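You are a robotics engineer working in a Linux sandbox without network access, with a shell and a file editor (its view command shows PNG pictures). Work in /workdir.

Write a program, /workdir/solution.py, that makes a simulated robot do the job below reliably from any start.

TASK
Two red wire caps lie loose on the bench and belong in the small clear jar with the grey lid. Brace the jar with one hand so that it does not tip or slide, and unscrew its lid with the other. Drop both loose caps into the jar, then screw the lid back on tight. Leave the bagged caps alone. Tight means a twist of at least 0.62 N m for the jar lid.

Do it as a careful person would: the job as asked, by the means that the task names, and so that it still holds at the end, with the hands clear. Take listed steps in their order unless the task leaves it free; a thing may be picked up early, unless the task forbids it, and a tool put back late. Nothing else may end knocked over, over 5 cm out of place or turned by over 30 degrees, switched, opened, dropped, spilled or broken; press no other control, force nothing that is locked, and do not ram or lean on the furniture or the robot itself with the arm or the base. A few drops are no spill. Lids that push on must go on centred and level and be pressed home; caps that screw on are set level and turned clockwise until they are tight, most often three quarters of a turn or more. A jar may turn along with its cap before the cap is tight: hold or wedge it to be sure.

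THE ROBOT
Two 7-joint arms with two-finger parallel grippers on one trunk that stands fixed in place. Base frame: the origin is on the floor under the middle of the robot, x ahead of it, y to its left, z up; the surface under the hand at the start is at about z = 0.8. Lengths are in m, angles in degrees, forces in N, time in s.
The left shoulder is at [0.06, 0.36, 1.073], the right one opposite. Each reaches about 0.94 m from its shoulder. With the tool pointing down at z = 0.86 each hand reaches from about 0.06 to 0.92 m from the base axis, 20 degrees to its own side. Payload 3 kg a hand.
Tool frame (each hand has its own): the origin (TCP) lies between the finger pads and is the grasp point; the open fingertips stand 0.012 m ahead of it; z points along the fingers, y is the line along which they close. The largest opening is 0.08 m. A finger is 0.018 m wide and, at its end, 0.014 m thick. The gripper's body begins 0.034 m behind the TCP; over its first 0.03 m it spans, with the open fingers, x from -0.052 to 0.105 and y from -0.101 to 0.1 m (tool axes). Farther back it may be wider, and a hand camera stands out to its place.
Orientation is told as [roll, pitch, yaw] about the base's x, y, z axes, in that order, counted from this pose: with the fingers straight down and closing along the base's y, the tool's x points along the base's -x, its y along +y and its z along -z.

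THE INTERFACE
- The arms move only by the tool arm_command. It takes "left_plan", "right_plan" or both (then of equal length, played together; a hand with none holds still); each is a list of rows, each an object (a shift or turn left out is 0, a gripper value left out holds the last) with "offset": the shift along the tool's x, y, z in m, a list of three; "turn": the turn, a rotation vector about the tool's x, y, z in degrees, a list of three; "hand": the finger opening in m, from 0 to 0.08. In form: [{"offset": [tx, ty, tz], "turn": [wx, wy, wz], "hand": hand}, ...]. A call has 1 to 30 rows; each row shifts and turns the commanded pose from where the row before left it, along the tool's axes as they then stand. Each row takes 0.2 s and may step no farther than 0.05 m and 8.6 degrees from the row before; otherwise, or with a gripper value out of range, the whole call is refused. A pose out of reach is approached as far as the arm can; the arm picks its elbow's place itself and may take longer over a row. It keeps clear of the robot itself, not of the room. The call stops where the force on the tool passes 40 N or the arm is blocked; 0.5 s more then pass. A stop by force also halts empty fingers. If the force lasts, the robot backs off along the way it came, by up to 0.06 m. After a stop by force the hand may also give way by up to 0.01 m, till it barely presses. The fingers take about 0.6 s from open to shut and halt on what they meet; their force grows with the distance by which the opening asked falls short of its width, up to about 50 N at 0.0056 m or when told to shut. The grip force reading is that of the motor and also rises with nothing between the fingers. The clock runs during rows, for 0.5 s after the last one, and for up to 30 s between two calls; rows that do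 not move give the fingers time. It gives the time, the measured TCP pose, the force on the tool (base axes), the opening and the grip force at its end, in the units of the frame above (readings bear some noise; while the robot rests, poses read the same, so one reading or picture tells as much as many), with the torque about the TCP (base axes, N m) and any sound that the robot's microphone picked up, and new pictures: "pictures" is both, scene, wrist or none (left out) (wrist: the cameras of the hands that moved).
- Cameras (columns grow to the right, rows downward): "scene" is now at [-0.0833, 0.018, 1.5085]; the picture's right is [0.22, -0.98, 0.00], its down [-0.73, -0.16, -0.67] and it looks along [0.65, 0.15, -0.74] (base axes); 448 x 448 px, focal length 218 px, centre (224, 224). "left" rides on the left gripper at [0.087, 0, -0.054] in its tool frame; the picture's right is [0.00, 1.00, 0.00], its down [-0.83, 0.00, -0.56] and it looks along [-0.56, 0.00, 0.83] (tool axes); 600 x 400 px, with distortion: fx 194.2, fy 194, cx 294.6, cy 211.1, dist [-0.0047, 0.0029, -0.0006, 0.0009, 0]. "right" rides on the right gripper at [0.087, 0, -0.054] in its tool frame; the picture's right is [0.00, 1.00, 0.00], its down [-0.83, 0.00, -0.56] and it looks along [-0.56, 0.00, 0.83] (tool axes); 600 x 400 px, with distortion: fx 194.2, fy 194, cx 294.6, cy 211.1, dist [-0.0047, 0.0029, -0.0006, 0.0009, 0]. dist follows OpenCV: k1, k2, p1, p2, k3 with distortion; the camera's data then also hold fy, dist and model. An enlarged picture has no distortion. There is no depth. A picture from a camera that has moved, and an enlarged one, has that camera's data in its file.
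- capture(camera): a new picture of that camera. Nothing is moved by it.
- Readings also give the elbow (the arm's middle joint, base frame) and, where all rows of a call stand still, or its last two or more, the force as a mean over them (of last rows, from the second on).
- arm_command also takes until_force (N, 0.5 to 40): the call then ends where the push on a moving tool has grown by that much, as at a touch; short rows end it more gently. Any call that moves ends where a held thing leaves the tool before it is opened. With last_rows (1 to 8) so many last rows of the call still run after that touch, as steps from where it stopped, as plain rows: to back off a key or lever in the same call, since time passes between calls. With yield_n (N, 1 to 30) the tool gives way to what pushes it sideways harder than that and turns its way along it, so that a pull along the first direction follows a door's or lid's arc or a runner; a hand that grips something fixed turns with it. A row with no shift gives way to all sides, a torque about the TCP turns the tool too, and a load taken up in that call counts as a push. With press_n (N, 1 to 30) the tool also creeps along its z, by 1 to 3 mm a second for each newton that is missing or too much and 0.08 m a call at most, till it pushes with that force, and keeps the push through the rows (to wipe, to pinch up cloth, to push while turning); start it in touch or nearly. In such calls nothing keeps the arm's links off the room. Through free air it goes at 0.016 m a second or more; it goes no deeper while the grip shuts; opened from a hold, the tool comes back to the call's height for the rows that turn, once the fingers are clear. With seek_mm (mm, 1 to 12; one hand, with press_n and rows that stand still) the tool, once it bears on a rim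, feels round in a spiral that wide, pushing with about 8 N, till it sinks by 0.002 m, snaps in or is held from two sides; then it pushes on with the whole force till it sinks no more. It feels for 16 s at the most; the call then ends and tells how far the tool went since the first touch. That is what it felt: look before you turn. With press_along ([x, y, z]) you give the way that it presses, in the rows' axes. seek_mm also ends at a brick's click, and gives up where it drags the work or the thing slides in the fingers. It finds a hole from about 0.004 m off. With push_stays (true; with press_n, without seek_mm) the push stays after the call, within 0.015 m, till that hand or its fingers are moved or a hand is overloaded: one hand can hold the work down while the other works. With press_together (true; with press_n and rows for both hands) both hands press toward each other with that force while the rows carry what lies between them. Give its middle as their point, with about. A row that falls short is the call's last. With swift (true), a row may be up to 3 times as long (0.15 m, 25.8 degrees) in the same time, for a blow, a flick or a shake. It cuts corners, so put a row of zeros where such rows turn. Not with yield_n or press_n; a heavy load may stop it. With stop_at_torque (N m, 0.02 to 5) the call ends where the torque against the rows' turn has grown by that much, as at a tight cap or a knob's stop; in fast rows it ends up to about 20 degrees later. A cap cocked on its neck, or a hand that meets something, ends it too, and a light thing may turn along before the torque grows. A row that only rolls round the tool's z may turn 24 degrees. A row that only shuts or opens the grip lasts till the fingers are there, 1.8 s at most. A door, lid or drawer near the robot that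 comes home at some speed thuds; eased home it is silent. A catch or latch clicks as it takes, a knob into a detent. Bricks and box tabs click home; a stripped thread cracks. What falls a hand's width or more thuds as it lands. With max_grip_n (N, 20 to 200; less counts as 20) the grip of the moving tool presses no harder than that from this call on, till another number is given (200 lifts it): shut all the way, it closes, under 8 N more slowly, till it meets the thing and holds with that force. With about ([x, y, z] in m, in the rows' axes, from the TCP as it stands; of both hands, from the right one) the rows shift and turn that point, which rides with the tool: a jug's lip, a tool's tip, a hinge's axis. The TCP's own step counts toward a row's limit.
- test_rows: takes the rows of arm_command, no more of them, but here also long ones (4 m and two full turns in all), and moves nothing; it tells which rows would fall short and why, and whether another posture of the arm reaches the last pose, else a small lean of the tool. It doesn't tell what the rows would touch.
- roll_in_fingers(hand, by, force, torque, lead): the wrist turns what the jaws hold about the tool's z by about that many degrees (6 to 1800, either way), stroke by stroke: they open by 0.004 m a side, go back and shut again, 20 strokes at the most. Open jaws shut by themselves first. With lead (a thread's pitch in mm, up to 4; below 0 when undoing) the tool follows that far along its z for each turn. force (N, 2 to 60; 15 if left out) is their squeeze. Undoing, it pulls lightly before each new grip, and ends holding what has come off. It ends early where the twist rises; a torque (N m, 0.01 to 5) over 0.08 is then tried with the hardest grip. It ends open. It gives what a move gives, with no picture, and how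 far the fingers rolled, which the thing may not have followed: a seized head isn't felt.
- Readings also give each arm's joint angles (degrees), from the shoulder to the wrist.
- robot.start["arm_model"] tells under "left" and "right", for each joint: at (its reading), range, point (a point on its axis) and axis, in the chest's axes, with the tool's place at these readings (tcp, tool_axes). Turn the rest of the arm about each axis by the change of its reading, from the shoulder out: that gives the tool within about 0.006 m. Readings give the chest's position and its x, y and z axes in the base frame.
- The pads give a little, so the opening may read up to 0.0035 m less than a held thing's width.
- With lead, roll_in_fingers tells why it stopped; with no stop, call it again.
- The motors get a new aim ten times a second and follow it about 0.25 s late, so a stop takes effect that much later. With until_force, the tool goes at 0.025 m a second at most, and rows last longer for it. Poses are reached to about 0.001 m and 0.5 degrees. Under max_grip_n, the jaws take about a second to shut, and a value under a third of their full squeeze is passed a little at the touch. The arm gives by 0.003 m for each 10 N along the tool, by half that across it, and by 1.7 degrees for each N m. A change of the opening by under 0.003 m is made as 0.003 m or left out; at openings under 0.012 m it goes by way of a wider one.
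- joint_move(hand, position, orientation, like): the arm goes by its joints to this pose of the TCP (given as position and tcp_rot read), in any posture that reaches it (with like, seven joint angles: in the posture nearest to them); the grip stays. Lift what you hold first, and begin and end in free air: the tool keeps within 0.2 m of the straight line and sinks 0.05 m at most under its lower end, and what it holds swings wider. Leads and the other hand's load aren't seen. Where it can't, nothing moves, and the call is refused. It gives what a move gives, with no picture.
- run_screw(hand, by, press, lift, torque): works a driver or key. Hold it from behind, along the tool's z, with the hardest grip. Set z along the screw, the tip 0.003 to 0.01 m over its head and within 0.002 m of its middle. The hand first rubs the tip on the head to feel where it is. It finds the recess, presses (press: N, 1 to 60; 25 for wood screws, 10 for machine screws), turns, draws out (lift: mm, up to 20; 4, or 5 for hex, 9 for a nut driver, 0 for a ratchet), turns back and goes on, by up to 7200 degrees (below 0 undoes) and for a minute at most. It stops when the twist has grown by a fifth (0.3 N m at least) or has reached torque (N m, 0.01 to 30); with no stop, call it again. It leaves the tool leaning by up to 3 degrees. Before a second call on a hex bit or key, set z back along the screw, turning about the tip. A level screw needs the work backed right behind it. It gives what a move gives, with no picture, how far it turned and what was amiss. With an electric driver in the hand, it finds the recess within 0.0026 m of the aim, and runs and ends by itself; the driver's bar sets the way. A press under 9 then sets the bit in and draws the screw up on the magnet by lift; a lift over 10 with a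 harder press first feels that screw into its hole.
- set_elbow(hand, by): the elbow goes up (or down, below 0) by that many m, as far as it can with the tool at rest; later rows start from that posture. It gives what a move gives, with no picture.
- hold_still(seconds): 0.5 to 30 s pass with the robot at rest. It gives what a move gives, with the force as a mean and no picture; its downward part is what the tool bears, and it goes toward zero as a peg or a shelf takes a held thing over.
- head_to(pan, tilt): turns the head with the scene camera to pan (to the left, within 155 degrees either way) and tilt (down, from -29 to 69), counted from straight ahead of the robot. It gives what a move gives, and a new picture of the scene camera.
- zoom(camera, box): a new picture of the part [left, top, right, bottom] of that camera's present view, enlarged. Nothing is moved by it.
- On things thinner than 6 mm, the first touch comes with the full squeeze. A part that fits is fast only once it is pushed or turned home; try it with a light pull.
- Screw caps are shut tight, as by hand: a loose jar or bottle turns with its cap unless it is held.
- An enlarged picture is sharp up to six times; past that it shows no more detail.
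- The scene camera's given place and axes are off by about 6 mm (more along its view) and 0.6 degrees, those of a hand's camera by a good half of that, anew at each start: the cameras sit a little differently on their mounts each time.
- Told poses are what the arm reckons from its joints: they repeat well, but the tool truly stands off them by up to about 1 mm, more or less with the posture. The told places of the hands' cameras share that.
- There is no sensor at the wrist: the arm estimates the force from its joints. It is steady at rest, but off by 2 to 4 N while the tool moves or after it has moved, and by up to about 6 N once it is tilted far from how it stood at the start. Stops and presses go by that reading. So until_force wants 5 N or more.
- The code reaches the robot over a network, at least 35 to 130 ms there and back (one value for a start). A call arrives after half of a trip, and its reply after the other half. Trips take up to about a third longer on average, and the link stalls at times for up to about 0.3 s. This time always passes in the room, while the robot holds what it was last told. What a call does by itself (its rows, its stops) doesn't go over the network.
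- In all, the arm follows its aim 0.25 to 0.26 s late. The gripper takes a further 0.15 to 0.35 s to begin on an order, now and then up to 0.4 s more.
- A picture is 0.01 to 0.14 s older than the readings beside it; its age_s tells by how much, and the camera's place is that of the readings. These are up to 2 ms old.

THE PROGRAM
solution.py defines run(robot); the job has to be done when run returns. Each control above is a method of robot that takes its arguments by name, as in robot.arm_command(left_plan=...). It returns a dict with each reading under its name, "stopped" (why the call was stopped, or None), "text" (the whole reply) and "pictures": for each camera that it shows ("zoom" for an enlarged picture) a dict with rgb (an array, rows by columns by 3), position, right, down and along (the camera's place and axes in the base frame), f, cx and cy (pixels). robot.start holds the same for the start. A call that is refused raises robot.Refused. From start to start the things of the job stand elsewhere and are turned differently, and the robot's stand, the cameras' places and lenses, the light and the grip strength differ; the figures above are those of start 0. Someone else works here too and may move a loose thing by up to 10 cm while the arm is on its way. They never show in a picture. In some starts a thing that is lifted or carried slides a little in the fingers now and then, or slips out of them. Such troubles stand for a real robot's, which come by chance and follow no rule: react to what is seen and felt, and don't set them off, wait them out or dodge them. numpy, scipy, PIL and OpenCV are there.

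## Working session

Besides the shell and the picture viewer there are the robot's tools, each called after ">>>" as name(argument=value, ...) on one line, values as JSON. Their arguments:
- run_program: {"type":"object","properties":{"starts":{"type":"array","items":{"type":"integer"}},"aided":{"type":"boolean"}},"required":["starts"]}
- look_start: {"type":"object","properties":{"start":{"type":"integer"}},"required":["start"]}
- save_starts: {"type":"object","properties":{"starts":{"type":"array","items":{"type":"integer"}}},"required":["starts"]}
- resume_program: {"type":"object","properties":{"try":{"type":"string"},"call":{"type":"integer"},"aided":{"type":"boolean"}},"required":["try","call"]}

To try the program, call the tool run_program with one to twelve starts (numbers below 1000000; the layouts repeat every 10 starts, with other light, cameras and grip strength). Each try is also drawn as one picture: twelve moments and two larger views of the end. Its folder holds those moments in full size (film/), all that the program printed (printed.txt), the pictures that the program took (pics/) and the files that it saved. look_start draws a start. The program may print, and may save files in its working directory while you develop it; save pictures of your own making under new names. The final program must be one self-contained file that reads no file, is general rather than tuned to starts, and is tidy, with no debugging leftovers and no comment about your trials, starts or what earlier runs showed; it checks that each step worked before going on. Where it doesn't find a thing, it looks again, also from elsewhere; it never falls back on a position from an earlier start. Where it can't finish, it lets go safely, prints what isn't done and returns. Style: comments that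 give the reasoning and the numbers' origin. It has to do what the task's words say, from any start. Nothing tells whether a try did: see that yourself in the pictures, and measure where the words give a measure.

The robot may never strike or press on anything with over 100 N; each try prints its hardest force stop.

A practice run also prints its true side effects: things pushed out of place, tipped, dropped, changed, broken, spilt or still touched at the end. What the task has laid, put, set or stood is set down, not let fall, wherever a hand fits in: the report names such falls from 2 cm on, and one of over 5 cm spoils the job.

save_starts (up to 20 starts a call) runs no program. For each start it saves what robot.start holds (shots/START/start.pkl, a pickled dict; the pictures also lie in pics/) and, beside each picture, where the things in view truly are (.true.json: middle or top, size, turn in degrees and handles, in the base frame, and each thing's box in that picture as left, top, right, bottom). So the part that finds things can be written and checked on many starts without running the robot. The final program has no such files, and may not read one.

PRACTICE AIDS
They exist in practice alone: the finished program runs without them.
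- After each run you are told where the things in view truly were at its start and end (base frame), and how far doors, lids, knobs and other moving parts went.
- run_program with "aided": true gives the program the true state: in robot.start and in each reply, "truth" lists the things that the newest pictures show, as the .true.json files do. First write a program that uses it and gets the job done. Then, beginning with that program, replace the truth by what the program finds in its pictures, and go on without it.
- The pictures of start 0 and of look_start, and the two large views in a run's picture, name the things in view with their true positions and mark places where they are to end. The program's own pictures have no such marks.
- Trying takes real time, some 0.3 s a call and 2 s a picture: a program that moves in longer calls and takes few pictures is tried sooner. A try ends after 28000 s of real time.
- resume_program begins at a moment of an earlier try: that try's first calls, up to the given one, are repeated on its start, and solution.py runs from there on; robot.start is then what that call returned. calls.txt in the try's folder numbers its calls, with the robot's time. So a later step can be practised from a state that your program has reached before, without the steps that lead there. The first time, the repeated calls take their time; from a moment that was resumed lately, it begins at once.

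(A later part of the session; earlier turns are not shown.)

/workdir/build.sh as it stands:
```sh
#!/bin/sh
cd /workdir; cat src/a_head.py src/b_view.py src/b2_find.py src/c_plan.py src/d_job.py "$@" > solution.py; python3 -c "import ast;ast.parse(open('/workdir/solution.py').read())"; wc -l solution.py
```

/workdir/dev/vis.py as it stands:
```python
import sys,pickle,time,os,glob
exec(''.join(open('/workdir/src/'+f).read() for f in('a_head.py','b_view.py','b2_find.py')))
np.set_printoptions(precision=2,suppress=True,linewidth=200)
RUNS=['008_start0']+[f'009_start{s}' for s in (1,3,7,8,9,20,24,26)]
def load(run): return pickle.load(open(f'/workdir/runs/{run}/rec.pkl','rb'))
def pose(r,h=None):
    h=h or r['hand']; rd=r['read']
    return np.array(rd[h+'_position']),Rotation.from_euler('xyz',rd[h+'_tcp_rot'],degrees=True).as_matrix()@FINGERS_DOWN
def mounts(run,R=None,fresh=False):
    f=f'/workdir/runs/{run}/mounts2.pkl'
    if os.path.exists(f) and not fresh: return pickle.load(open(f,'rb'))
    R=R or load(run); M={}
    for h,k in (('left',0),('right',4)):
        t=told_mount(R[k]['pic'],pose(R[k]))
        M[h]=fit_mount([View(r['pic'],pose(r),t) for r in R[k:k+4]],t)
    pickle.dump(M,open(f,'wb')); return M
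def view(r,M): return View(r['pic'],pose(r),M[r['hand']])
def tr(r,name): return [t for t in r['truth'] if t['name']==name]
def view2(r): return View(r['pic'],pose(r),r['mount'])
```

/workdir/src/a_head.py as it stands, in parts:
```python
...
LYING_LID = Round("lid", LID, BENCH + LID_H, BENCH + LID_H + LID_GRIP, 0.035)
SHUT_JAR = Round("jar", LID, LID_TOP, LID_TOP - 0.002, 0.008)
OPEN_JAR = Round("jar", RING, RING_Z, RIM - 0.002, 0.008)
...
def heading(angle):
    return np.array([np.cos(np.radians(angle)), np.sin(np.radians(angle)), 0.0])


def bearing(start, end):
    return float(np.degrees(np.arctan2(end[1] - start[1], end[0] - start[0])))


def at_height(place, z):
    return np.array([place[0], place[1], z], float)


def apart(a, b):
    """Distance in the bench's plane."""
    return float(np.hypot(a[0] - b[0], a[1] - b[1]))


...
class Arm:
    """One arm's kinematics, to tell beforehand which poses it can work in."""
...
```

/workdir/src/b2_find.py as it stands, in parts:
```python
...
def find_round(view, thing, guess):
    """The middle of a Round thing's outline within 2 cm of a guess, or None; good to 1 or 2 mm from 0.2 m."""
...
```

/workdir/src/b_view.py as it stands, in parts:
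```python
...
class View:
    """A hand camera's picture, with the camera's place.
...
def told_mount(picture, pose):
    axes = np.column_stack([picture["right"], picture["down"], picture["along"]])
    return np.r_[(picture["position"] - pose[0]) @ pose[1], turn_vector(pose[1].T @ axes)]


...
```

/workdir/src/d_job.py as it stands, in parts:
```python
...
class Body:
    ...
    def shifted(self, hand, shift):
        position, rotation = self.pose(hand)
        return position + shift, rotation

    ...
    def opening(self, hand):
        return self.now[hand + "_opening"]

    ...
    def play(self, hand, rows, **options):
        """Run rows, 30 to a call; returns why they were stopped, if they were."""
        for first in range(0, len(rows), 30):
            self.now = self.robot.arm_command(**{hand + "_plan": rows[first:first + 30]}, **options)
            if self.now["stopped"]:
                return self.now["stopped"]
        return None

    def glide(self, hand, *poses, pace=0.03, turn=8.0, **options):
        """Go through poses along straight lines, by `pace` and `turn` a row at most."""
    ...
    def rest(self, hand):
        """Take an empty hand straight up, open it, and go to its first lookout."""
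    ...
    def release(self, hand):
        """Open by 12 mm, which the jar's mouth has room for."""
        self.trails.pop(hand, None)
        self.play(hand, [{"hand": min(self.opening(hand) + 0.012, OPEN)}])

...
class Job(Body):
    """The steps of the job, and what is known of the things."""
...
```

```bash
cd /workdir && cat > dev/v29.py <<'EOF'
exec(open('/workdir/dev/vis.py').read())
RR=sorted(os.path.basename(p) for p in glob.glob('/workdir/runs/01[1246]_*'))
A=[]
for run in RR:
    if not os.path.exists(f'/workdir/runs/{run}/rec.pkl'): continue
    R=load(run); out=[]
    for i,r in enumerate(R):
        tag=r['tag']; J,L=tr(r,'plastic jar'),tr(r,'jar lid'); p,Rm=pose(r)
        if 'pick_up' in tag and L and apart(L[0]['centre'],p)<.03 and r['open']: th,t=LYING_LID,L
        elif tag.startswith('fetch_cap') and J: th,t=OPEN_JAR,J
        else: continue
        m=find_round(view2(r),th,t[0]['centre'])
        if m is None: continue
        e=(m-at_height(t[0]['centre'],th.z))*1e3; out.append(f"{r['hand'][0]}{th.name[0]}{e.round(1).tolist()}"); A.append((np.linalg.norm(e),run,out[-1]))
    if run.endswith('152'): print(run,*out)
A.sort(reverse=True); print(np.percentile([a[0] for a in A],[50,90,99])); [print(a) for a in A[:8]]
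EOF
python3 dev/v29.py; grep -E 'find_caps|plan_cap|grip_cap' runs/016_start152/log.txt | cut -c1-220
```

```text
016_start152 rj[1.0, 0.2, 1.7] lj[0.6, -0.6, -0.3] ll[1.2, -0.1, 0.2] ll[1.1, 0.3, 0.4]
[1.04 2.14 6.85]
(np.float64(7.391333061620815), '012_start115', 'll[-3.2, -6.0, -3.0]')
(np.float64(6.943674132712462), '012_start115', 'll[-3.2, -5.5, -2.9]')
(np.float64(6.7112033715688275), '012_start115', 'll[-3.1, -5.2, -2.9]')
(np.float64(6.686279467158172), '012_start115', 'll[-3.2, -5.0, -3.1]')
(np.float64(6.106869303954043), '012_start115', 'll[-2.4, -4.9, -2.7]')
(np.float64(3.8852273627397547), '012_start115', 'll[-0.4, -2.8, -2.6]')
(np.float64(3.4159504874770277), '012_start115', 'll[-0.0, -2.6, -2.2]')
(np.float64(3.3496636908018265), '012_start115', 'll[-0.1, -2.2, -2.5]')
[  36.2] #9 find_caps [([0.642, 0.357], None, 'err [ 0.9 -0.8] true yaw 179.0 tilt 0'), ([0.723, -0.039], None, 'err [ 3.6 -0.8] true yaw 44.0 tilt 0')] 0.0s
[  61.4] #13 find_caps [([0.642, 0.357], None, 'err [ 0.6 -0.7] true yaw 179.0 tilt 0'), ([0.722, -0.039], None, 'err [ 2.9 -1.4] true yaw 44.0 tilt 0')] 0.0s
[ 199.9] #28 find_caps [([0.641, 0.357], None, 'err [ 0.2 -1.2] true yaw 179.0 tilt 0'), ([0.722, -0.039], None, 'err [ 2.9 -1.2] true yaw 44.0 tilt 0')] 0.0s
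[ 199.9] #28 plan_cap right z [ 0.  0. -1.] yaw 30 0.1s
[ 207.5] #29 find_caps [([0.72, -0.037], None, 'err [0.8 0.7] true yaw 44.0 tilt 0'), ([0.645, 0.368], None, 'err [4.2 9.7] true yaw 179.0 tilt 0')] 0.0s
[ 208.8] #30 find_caps [([0.72, -0.037], None, 'err [1.  0.6] true yaw 44.0 tilt 0')] 0.0s
[ 214.1]    grip grip_cap right  [ 0.7197 -0.0377  0.8137] 0.009 F [0.2, -1.0, -0.5]  
[ 230.2] #33 find_caps [([0.641, 0.357], None, 'err [ 0.4 -1.1] true yaw 179.0 tilt 0')] 0.0s
[ 230.2] #33 plan_cap left z [ 0.  0. -1.] yaw -0 0.0s
[ 236.6] #34 find_caps [([0.641, 0.357], None, 'err [-0.3 -0.5] true yaw 179.0 tilt 0')] 0.0s
[ 237.9] #35 find_caps [([0.641, 0.358], None, 'err [-0.4 -0.5] true yaw 179.0 tilt 0')] 0.0s
[ 243.2]    grip grip_cap left  [0.6398 0.3574 0.8143] 0.009 F [0.6, -0.2, -0.5]  
[ 261.6] #38 find_caps [] 0.0s
[ 407.6] #57 find_caps [] 0.0s
[ 430.9] #61 find_caps [] 0.0s
```

```bash
cd /workdir && cat > dev/v30.py <<'EOF'
exec(open('/workdir/dev/vis.py').read())
for run in ('016_start152','016_start142','014_start102'):
    R=load(run); arm=Arm(pickle.load(open('/workdir/shots/2/start.pkl','rb')),'right')
    for i,r in enumerate(R):
        J=tr(r,'plastic jar')
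        if r['hand']=='right' and J and (r['tag'].startswith('locate<brace') and apart(pose(r)[0],J[0]['centre'])<.015 or r['tag'].startswith('fetch_cap')):
            t=told_mount(r['pic'],pose(r)); th=OPEN_JAR if r['open'] else SHUT_JAR
            m=find_round(View(r['pic'],pose(r),t),th,J[0]['centre']); m2=find_round(view2(r),th,J[0]['centre']); c=at_height(J[0]['centre'],th.z)
            print(run,i,r['read']['right_joint angles'],'told mount err',((m-c)@pose(r)[1]*1e3).round(1),'fitted',((m2-c)@pose(r)[1]*1e3).round(1),'mount',((r['mount']-t)[:3]*1e3).round(1))
EOF
python3 dev/v30.py
```

```text
016_start152 18 [9.3, 79.2, 21.6, 46.2, 73.3, 71.1, 57.2] told mount err [-1.2  0.4 -1.8] fitted [ 2.3  3.5 -3.1] mount [ 3.9  3.6 -1.2]
016_start152 31 [30.7, 52.9, 1.4, 56.8, -2.3, 55.4, 2.6] told mount err [-4.5 -3.   1.5] fitted [-1.3 -0.3 -1.4] mount [ 3.6  3.3 -2.4]
016_start152 43 [6.8, 71.5, 23.3, 60.8, 83.7, 60.0, 47.8] told mount err [-1.1  0.7 -0.9] fitted [ 2.9  2.9 -2.3] mount [ 4.5  2.9 -1.1]
016_start142 18 [8.7, 77.6, 21.7, 49.3, 74.1, 70.7, 55.5] told mount err [-3.7 -2.   3. ] fitted [-0.8  0.5 -0.1] mount [ 2.7  2.3 -3.1]
016_start142 28 [31.1, 50.1, 2.5, 62.0, -3.0, 52.9, 3.6] told mount err [-2.9 -3.4  5.2] fitted [-0.3  1.2  1.2] mount [ 2.5  4.6 -4.2]
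016_start142 40 [8.9, 77.6, 21.5, 49.3, 74.2, 70.9, 55.7] told mount err [-3.1 -2.4  2.7] fitted [-0.6  0.3 -0.3] mount [ 2.3  2.5 -3.1]
014_start102 18 [9.6, 78.6, 21.1, 47.0, 73.5, 70.9, 56.6] told mount err [-0.2  3.9 -6.1] fitted [-1.8 -0.7  0.9] mount [-1.8 -4.2  6.3]
014_start102 28 [30.9, 51.2, 2.4, 60.1, -2.5, 53.6, 1.3] told mount err [-1.1  1.5 -5.9] fitted [-0.4 -0.2  0.5] mount [ 0.2 -1.7  5.7]
014_start102 40 [9.7, 79.1, 21.5, 46.4, 73.4, 71.1, 57.0] told mount err [-2.3  5.  -1.8] fitted [-1.4  0.1  1. ] mount [-1.8 -4.2  6.4]
```

```bash
cd /workdir && cat > dev/v31.py <<'EOF'
exec(open('/workdir/dev/vis.py').read())
for run,rng in (('016_start152',range(18,27)),('016_start157',range(36,50))):
    R=load(run)
    for i in rng:
        r=R[i]; J=tr(r,'plastic jar'); rd=r['read']
        print(run[-3:],i,r['tag'][:16],np.array(rd['right_position'])*1e3,rd['right_opening'],rd['right_force'],'yaw',round(bearing((0,0),pose(r,'right')[1][:,2]),1),J and (J[0]['centre'],J[0]['yaw'],J[0]['tilt']))
EOF
python3 dev/v31.py; ls runs/016_start157/ runs/016_start157/film
```

```text
152 18 locate<brace [764.3  71.9 858.3] 0.0693 [-1.8, -1.3, 3.1] yaw 97.0 ([0.76, 0.08, 0.849], -34.0, 0)
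152 19 see_lid<surround [764.5  72.  858.3] 0.0693 [-0.3, 0.1, 3.1] yaw 97.0 ([0.76, 0.08, 0.849], -34.0, 0)
152 20 see_lid<surround [764.9  71.  858.5] 0.069 [-1.3, -1.2, 2.7] yaw 97.0 ([0.761, 0.08, 0.849], -34.0, 0)
152 21 see_lid<surround [764.7  71.2 858.4] 0.069 [-0.5, -1.4, 2.9] yaw 97.0 ([0.761, 0.08, 0.849], -34.0, 0)
152 22 see_lid<surround [764.7  70.9 858.1] 0.069 [0.9, -0.1, 2.7] yaw 97.0 ([0.761, 0.08, 0.849], -34.0, 0)
152 23 see_lid<surround [764.8  71.2 858.4] 0.069 [1.3, -0.6, 2.8] yaw 96.9 ([0.761, 0.08, 0.849], -34.0, 0)
152 24 see_lid<surround [767.7  68.5 859.1] 0.069 [0.1, 0.5, -1.7] yaw 96.6 ([0.763, 0.077, 0.85], -35.0, 1)
152 25 see_lid<surround [770.7  65.8 861.7] 0.069 [0.2, -0.9, -1.4] yaw 96.4 ([0.767, 0.074, 0.852], -35.0, 1)
152 26 see_lid<surround [773.7  64.4 871. ] 0.069 [1.0, -0.9, -1.6] yaw 96.2 ([0.77, 0.073, 0.862], -35.0, 1)
157 36 locate<brace [760.1  97.  858.3] 0.07 [0.5, 3.1, -1.3] yaw 88.9 ([0.76, 0.103, 0.849], -157.0, 0)
157 37 locate<pick_up [760.7  97.  858. ] 0.07 [0.3, 4.0, -2.3] yaw 88.9 ([0.761, 0.103, 0.849], -157.0, 0)
157 38 locate<pick_up [760.5  97.2 858.1] 0.07 [0.8, 4.0, -2.1] yaw 88.9 ([0.761, 0.103, 0.849], -157.0, 0)
157 39 see_lid<aim_lid [760.3  97.2 858. ] 0.07 [0.6, 3.5, -0.9] yaw 88.9 ([0.761, 0.103, 0.849], -157.0, 0)
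157 40 see_lid<aim_lid [760.3  97.3 858. ] 0.07 [0.4, 3.4, -0.9] yaw 88.8 ([0.761, 0.103, 0.849], -157.0, 0)
157 41 see_lid<down [760.4  97.1 858. ] 0.07 [1.1, 2.7, -1.9] yaw 88.9 ([0.761, 0.103, 0.849], -157.0, 0)
157 42 see_lid<surround [760.2  97.4 858. ] 0.07 [0.0, 3.4, -1.9] yaw 88.9 ([0.761, 0.103, 0.849], -157.0, 0)
157 43 see_lid<surround [760.6  97.  858.3] 0.07 [0.4, 3.2, -2.0] yaw 88.8 ([0.761, 0.103, 0.849], -158.0, 0)
157 44 see_lid<surround [760.4  97.2 858.3] 0.07 [-0.2, 3.9, -1.7] yaw 88.8 ([0.761, 0.103, 0.849], -158.0, 0)
157 45 see_lid<surround [760.3  97.2 858.1] 0.07 [-0.3, 3.9, -1.5] yaw 88.7 ([0.761, 0.103, 0.849], -158.0, 0)
157 46 see_lid<surround [760.1  97.5 858.1] 0.0689 [1.0, 3.1, -1.0] yaw 88.8 ([0.76, 0.106, 0.849], -163.0, 0)
157 47 see_lid<tighten [760.3  96.8 858. ] 0.0688 [0.8, 3.1, -0.2] yaw 88.8 ([0.761, 0.105, 0.849], -164.0, 0)
157 48 survey<g [ 480.2 -330.  1099.8] 0.0797 [1.2, 3.8, 0.0] yaw 14.8 ([0.767, 0.098, 0.849], 176.0, 0)
157 49 survey<g [ 480.2 -330.  1099.8] 0.0797 [1.2, 3.8, 0.0] yaw 14.8 ([0.767, 0.098, 0.849], 176.0, 0)
runs/016_start157/:
calls.txt
film
film.png
log.txt
pics
printed.txt
rec.pkl
solution.py

runs/016_start157/film:
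00_0s.png
01_19s.png
02_44s.png
03_63s.png
04_83s.png
05_101s.png
06_128s.png
07_152s.png
08_180s.png
09_211s.png
10_264s.png
11_297s.png
```

```bash
cd /workdir && cat > dev/e7.py <<'EOF'

def run(robot):
    j=Job(robot); hand='right'; out=[]
    def T(tag):
        r=robot.capture(camera=hand); t={t['name']:t for t in r['truth']}; ja=t.get('plastic jar')
        out.append(f"{tag} {j.pose(hand)[0]} {j.opening(hand)} F {j.now[hand+'_force']} jar {ja and (ja['centre'],ja['yaw'],ja['tilt'])} q {j.now[hand+'_joint angles']}")
    T('start'); j.release(hand); T('released')
    j.glide(hand,j.shifted(hand,-0.075*heading(88.5)),pace=0.015); T('out')
    j.rest(hand); T('rest')
    print('\n'.join(out))
EOF
./build.sh dev/e7.py
```

```text
1412 solution.py
```

>>> resume_program(try="016_start157", call=221, aided=true)

```text
start 157: the program ran to its end; ended at 297 s after 8 calls; force stops 0; side effects: none; picture: runs/017_start157/film.png
truly, at the start (base frame, m): plastic jar middle [0.76, 0.103, 0.849], turned -157.0 degrees; wire cap middle [0.65, 0.321, 0.811], turned 48.0 degrees; wire cap middle [0.578, 0.175, 0.811], turned -11.0 degrees; jar lid middle [0.76, 0.103, 0.894], turned -157.0 degrees
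truly, at the end (base frame, m): plastic jar middle [0.767, 0.099, 0.849], turned 176.0 degrees; wire cap middle [0.778, 0.094, 0.834], turned 117.0 degrees; wire cap middle [0.753, 0.094, 0.833], turned -68.0 degrees; jar lid middle [0.767, 0.099, 0.895], turned -109.0 degrees
start [0.7604 0.0973 0.8581] 0.0688 F [0.2, 3.4, -1.2] jar ([0.761, 0.106, 0.849], -164.0, 0) q [9.7, 73.4, 23.9, 57.3, 81.5, 59.7, 49.9]
released [0.7605 0.0971 0.8581] 0.0797 F [0.2, 3.3, -1.3] jar ([0.761, 0.106, 0.849], -164.0, 0) q [9.7, 73.4, 23.9, 57.3, 81.5, 59.7, 49.9]
out [0.7579 0.0223 0.8588] 0.0797 F [0.0, 3.4, -1.3] jar ([0.767, 0.099, 0.849], 176.0, 0) q [1.5, 67.0, 23.4, 69.3, 81.0, 64.0, 45.6]
rest [ 0.4798 -0.3299  1.1   ] 0.0797 F [1.2, 3.5, -0.6] jar ([0.767, 0.099, 0.849], 176.0, 0) q [4.0, -31.5, -0.9, 149.5, 3.7, 47.3, -14.0]
```

```bash
cd /workdir && cat > dev/e7.py <<'EOF'

def run(robot):
    j=Job(robot); hand='right'; out=[]
    def T(tag):
        r=robot.capture(camera=hand); t={t['name']:t for t in r['truth']}; ja=t.get('plastic jar')
        out.append(f"{tag} {j.pose(hand)[0]} {j.opening(hand)} yaw {bearing((0,0),j.pose(hand)[1][:,2]):.1f} jar {ja and (ja['centre'],ja['yaw'],ja['tilt'])}")
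    j.release(hand); T('released')
    for d in (0.003,0.005,0.007,0.015,0.045):
        j.glide(hand,j.shifted(hand,-d*heading(88.5)),pace=0.004); T(d)
    print('\n'.join(out))
EOF
./build.sh dev/e7.py
```

```text
1412 solution.py
```

>>> resume_program(try="016_start157", call=221, aided=true)

```text
start 157: the program ran to its end; ended at 298 s after 12 calls; force stops 0; side effects: none; picture: runs/018_start157/film.png
truly, at the start (base frame, m): plastic jar middle [0.76, 0.103, 0.849], turned -157.0 degrees; wire cap middle [0.65, 0.321, 0.811], turned 48.0 degrees; wire cap middle [0.578, 0.175, 0.811], turned -11.0 degrees; jar lid middle [0.76, 0.103, 0.894], turned -157.0 degrees
truly, at the end (base frame, m): plastic jar middle [0.766, 0.088, 0.849], turned 178.0 degrees; wire cap middle [0.778, 0.083, 0.834], turned 120.0 degrees; wire cap middle [0.752, 0.083, 0.833], turned -68.0 degrees; jar lid middle [0.766, 0.088, 0.895], turned -107.0 degrees; sleeve snip middle [1.039, 0.161, 0.801], turned 87.0 degrees; sleeve snip middle [1.111, 0.169, 0.801], turned -139.0 degrees; pump cord middle [1.14, -0.109, 0.968]; pump cord middle [1.152, 0.176, 0.969]
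released [0.7604 0.0973 0.8583] 0.0797 yaw 88.8 jar ([0.761, 0.106, 0.849], -164.0, 0)
0.003 [0.7604 0.0944 0.8587] 0.0797 yaw 88.8 jar ([0.761, 0.106, 0.849], -164.0, 0)
0.005 [0.76   0.0894 0.8588] 0.0797 yaw 88.7 jar ([0.762, 0.104, 0.849], -166.0, 0)
0.007 [0.7603 0.0819 0.858 ] 0.0797 yaw 88.8 jar ([0.765, 0.098, 0.849], -173.0, 0)
0.015 [0.7597 0.0675 0.8584] 0.0797 yaw 88.8 jar ([0.766, 0.088, 0.849], 178.0, 0)
0.045 [0.7583 0.0231 0.8588] 0.0797 yaw 88.8 jar ([0.766, 0.088, 0.849], 178.0, 0)
```

```bash
cd /workdir && ls runs/018_start157/pics | head -20; python3 - <<'EOF'
import cv2,glob,numpy as np
F=sorted(glob.glob('/workdir/runs/018_start157/pics/*right.png'))[-6:]
ims=[cv2.resize(cv2.imread(f)[120:400,120:480],None,fx=1.6,fy=1.6,interpolation=cv2.INTER_CUBIC) for f in F]
cv2.imwrite('/workdir/dev/o.png',np.vstack([np.hstack(ims[:3]),np.hstack(ims[3:6])]))
EOF
```

```text
259_right.json
259_right.png
261_right.json
261_right.png
263_right.json
263_right.png
265_right.json
265_right.png
267_right.json
267_right.png
269_right.json
269_right.png
```

View /workdir/dev/o.png

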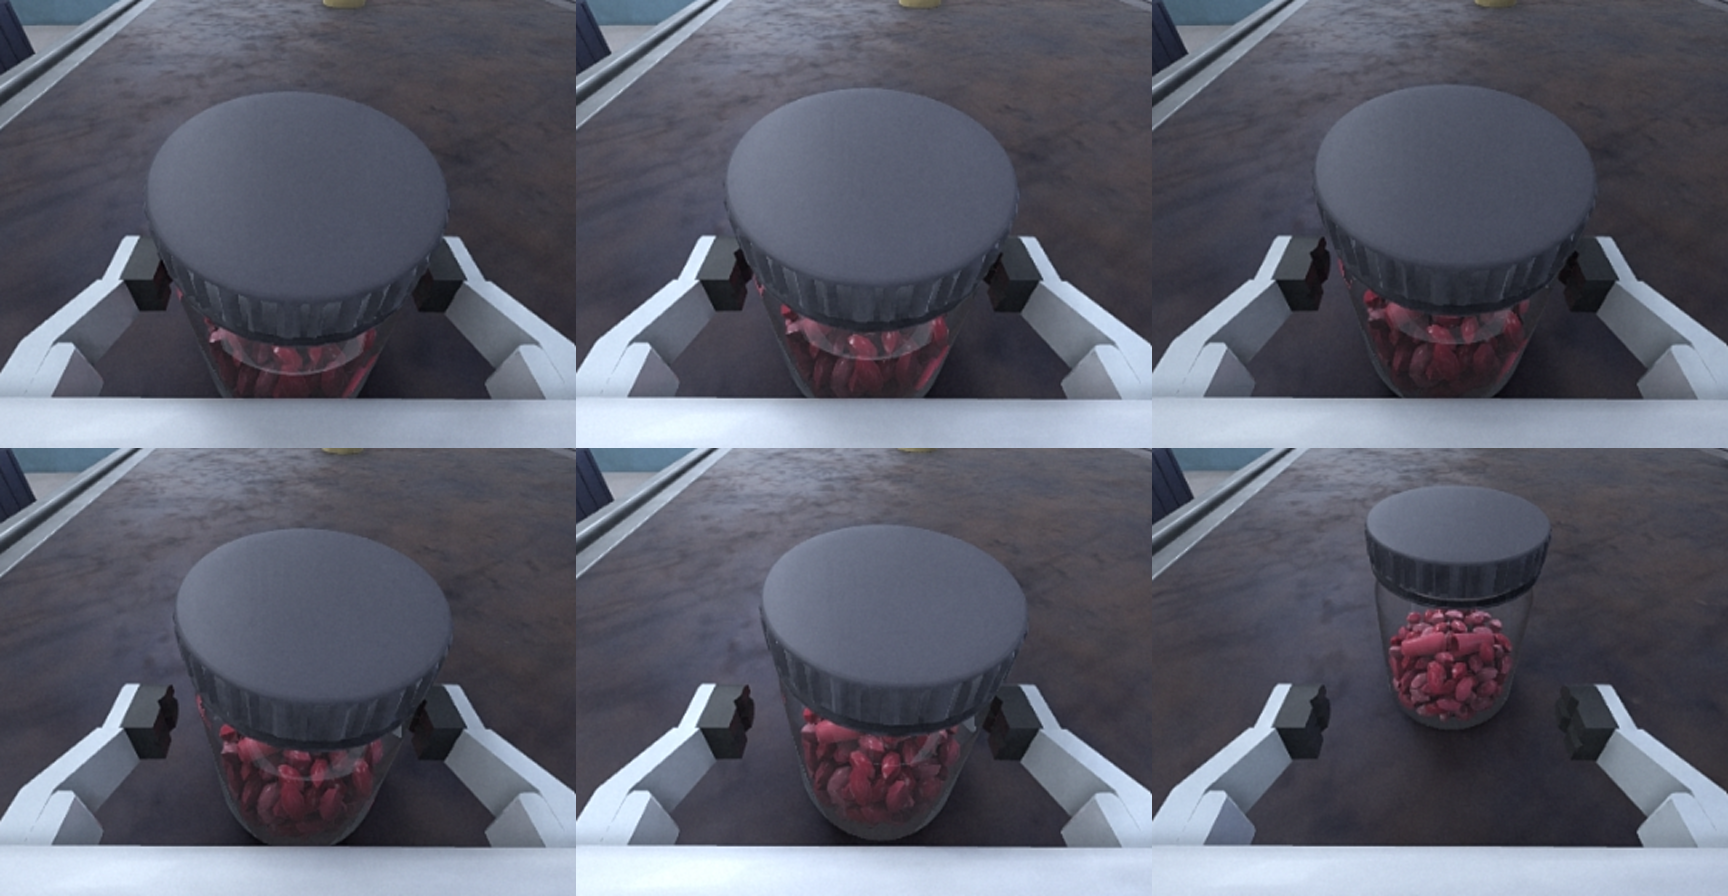

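```bash
cd /workdir && cat > dev/e7.py <<'EOF'

def run(robot):
    j=Job(robot); hand='right'; out=[]
    def T(tag):
        r=robot.capture(camera=hand); t={t['name']:t for t in r['truth']}; ja=t.get('plastic jar')
        out.append(f"{tag} {j.pose(hand)[0]} {j.opening(hand)} jar {ja and (ja['centre'],ja['yaw'],ja['tilt'])}")
    j.release(hand); T('released')
    z=robot.zoom(camera=hand,box=[340,240,420,320])
    j.play(hand,[{'hand':0.0}],max_grip_n=20); T('regrip')
    j.release(hand); T('released')
    for d in (0.008,0.022,0.045):
        j.glide(hand,j.shifted(hand,-d*heading(88.5)),pace=0.004); T(d)
        if d<.03: robot.zoom(camera=hand,box=[340,240,420,320])
    print('\n'.join(out))
EOF
./build.sh dev/e7.py
```

```text
1416 solution.py
```

>>> resume_program(try="016_start157", call=221, aided=true)

```text
start 157: the program ran to its end; ended at 300 s after 15 calls; force stops 0; side effects: none; picture: runs/019_start157/film.png
truly, at the start (base frame, m): plastic jar middle [0.76, 0.103, 0.849], turned -157.0 degrees; wire cap middle [0.65, 0.321, 0.811], turned 48.0 degrees; wire cap middle [0.578, 0.175, 0.811], turned -11.0 degrees; jar lid middle [0.76, 0.103, 0.894], turned -157.0 degrees
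truly, at the end (base frame, m): plastic jar middle [0.766, 0.082, 0.849], turned 174.0 degrees; wire cap middle [0.777, 0.077, 0.834], turned 116.0 degrees; wire cap middle [0.751, 0.078, 0.833], turned -71.0 degrees; jar lid middle [0.766, 0.082, 0.895], turned -111.0 degrees; sleeve snip middle [1.039, 0.161, 0.801], turned 87.0 degrees; sleeve snip middle [1.111, 0.169, 0.801], turned -139.0 degrees; pump cord middle [1.14, -0.109, 0.968]; pump cord middle [1.152, 0.176, 0.969]
released [0.7604 0.0973 0.8583] 0.0797 jar ([0.761, 0.106, 0.849], -164.0, 0)
regrip [0.7604 0.0972 0.8581] 0.0695 jar ([0.761, 0.106, 0.849], -164.0, 0)
released [0.7604 0.0972 0.8581] 0.0799 jar ([0.761, 0.106, 0.849], -164.0, 0)
0.008 [0.7601 0.0887 0.858 ] 0.0799 jar ([0.763, 0.102, 0.849], -168.0, 0)
0.022 [0.7595 0.0672 0.8586] 0.0799 jar ([0.766, 0.086, 0.849], 177.0, 0)
0.045 [0.7582 0.0221 0.8586] 0.0799 jar ([0.766, 0.082, 0.849], 174.0, 0)
```

```bash
cd /workdir; python3 - <<'EOF'
import cv2,glob,numpy as np
F=sorted(glob.glob('/workdir/runs/019_start157/pics/*zoom*.png')); print(F)
cv2.imwrite('/workdir/dev/o.png',np.hstack([cv2.convertScaleAbs(cv2.resize(cv2.imread(f),(450,450)),alpha=2.2) for f in F]))
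EOF
```

```text
['/workdir/runs/019_start157/pics/260_zoom.png', '/workdir/runs/019_start157/pics/267_zoom.png', '/workdir/runs/019_start157/pics/270_zoom.png']
```

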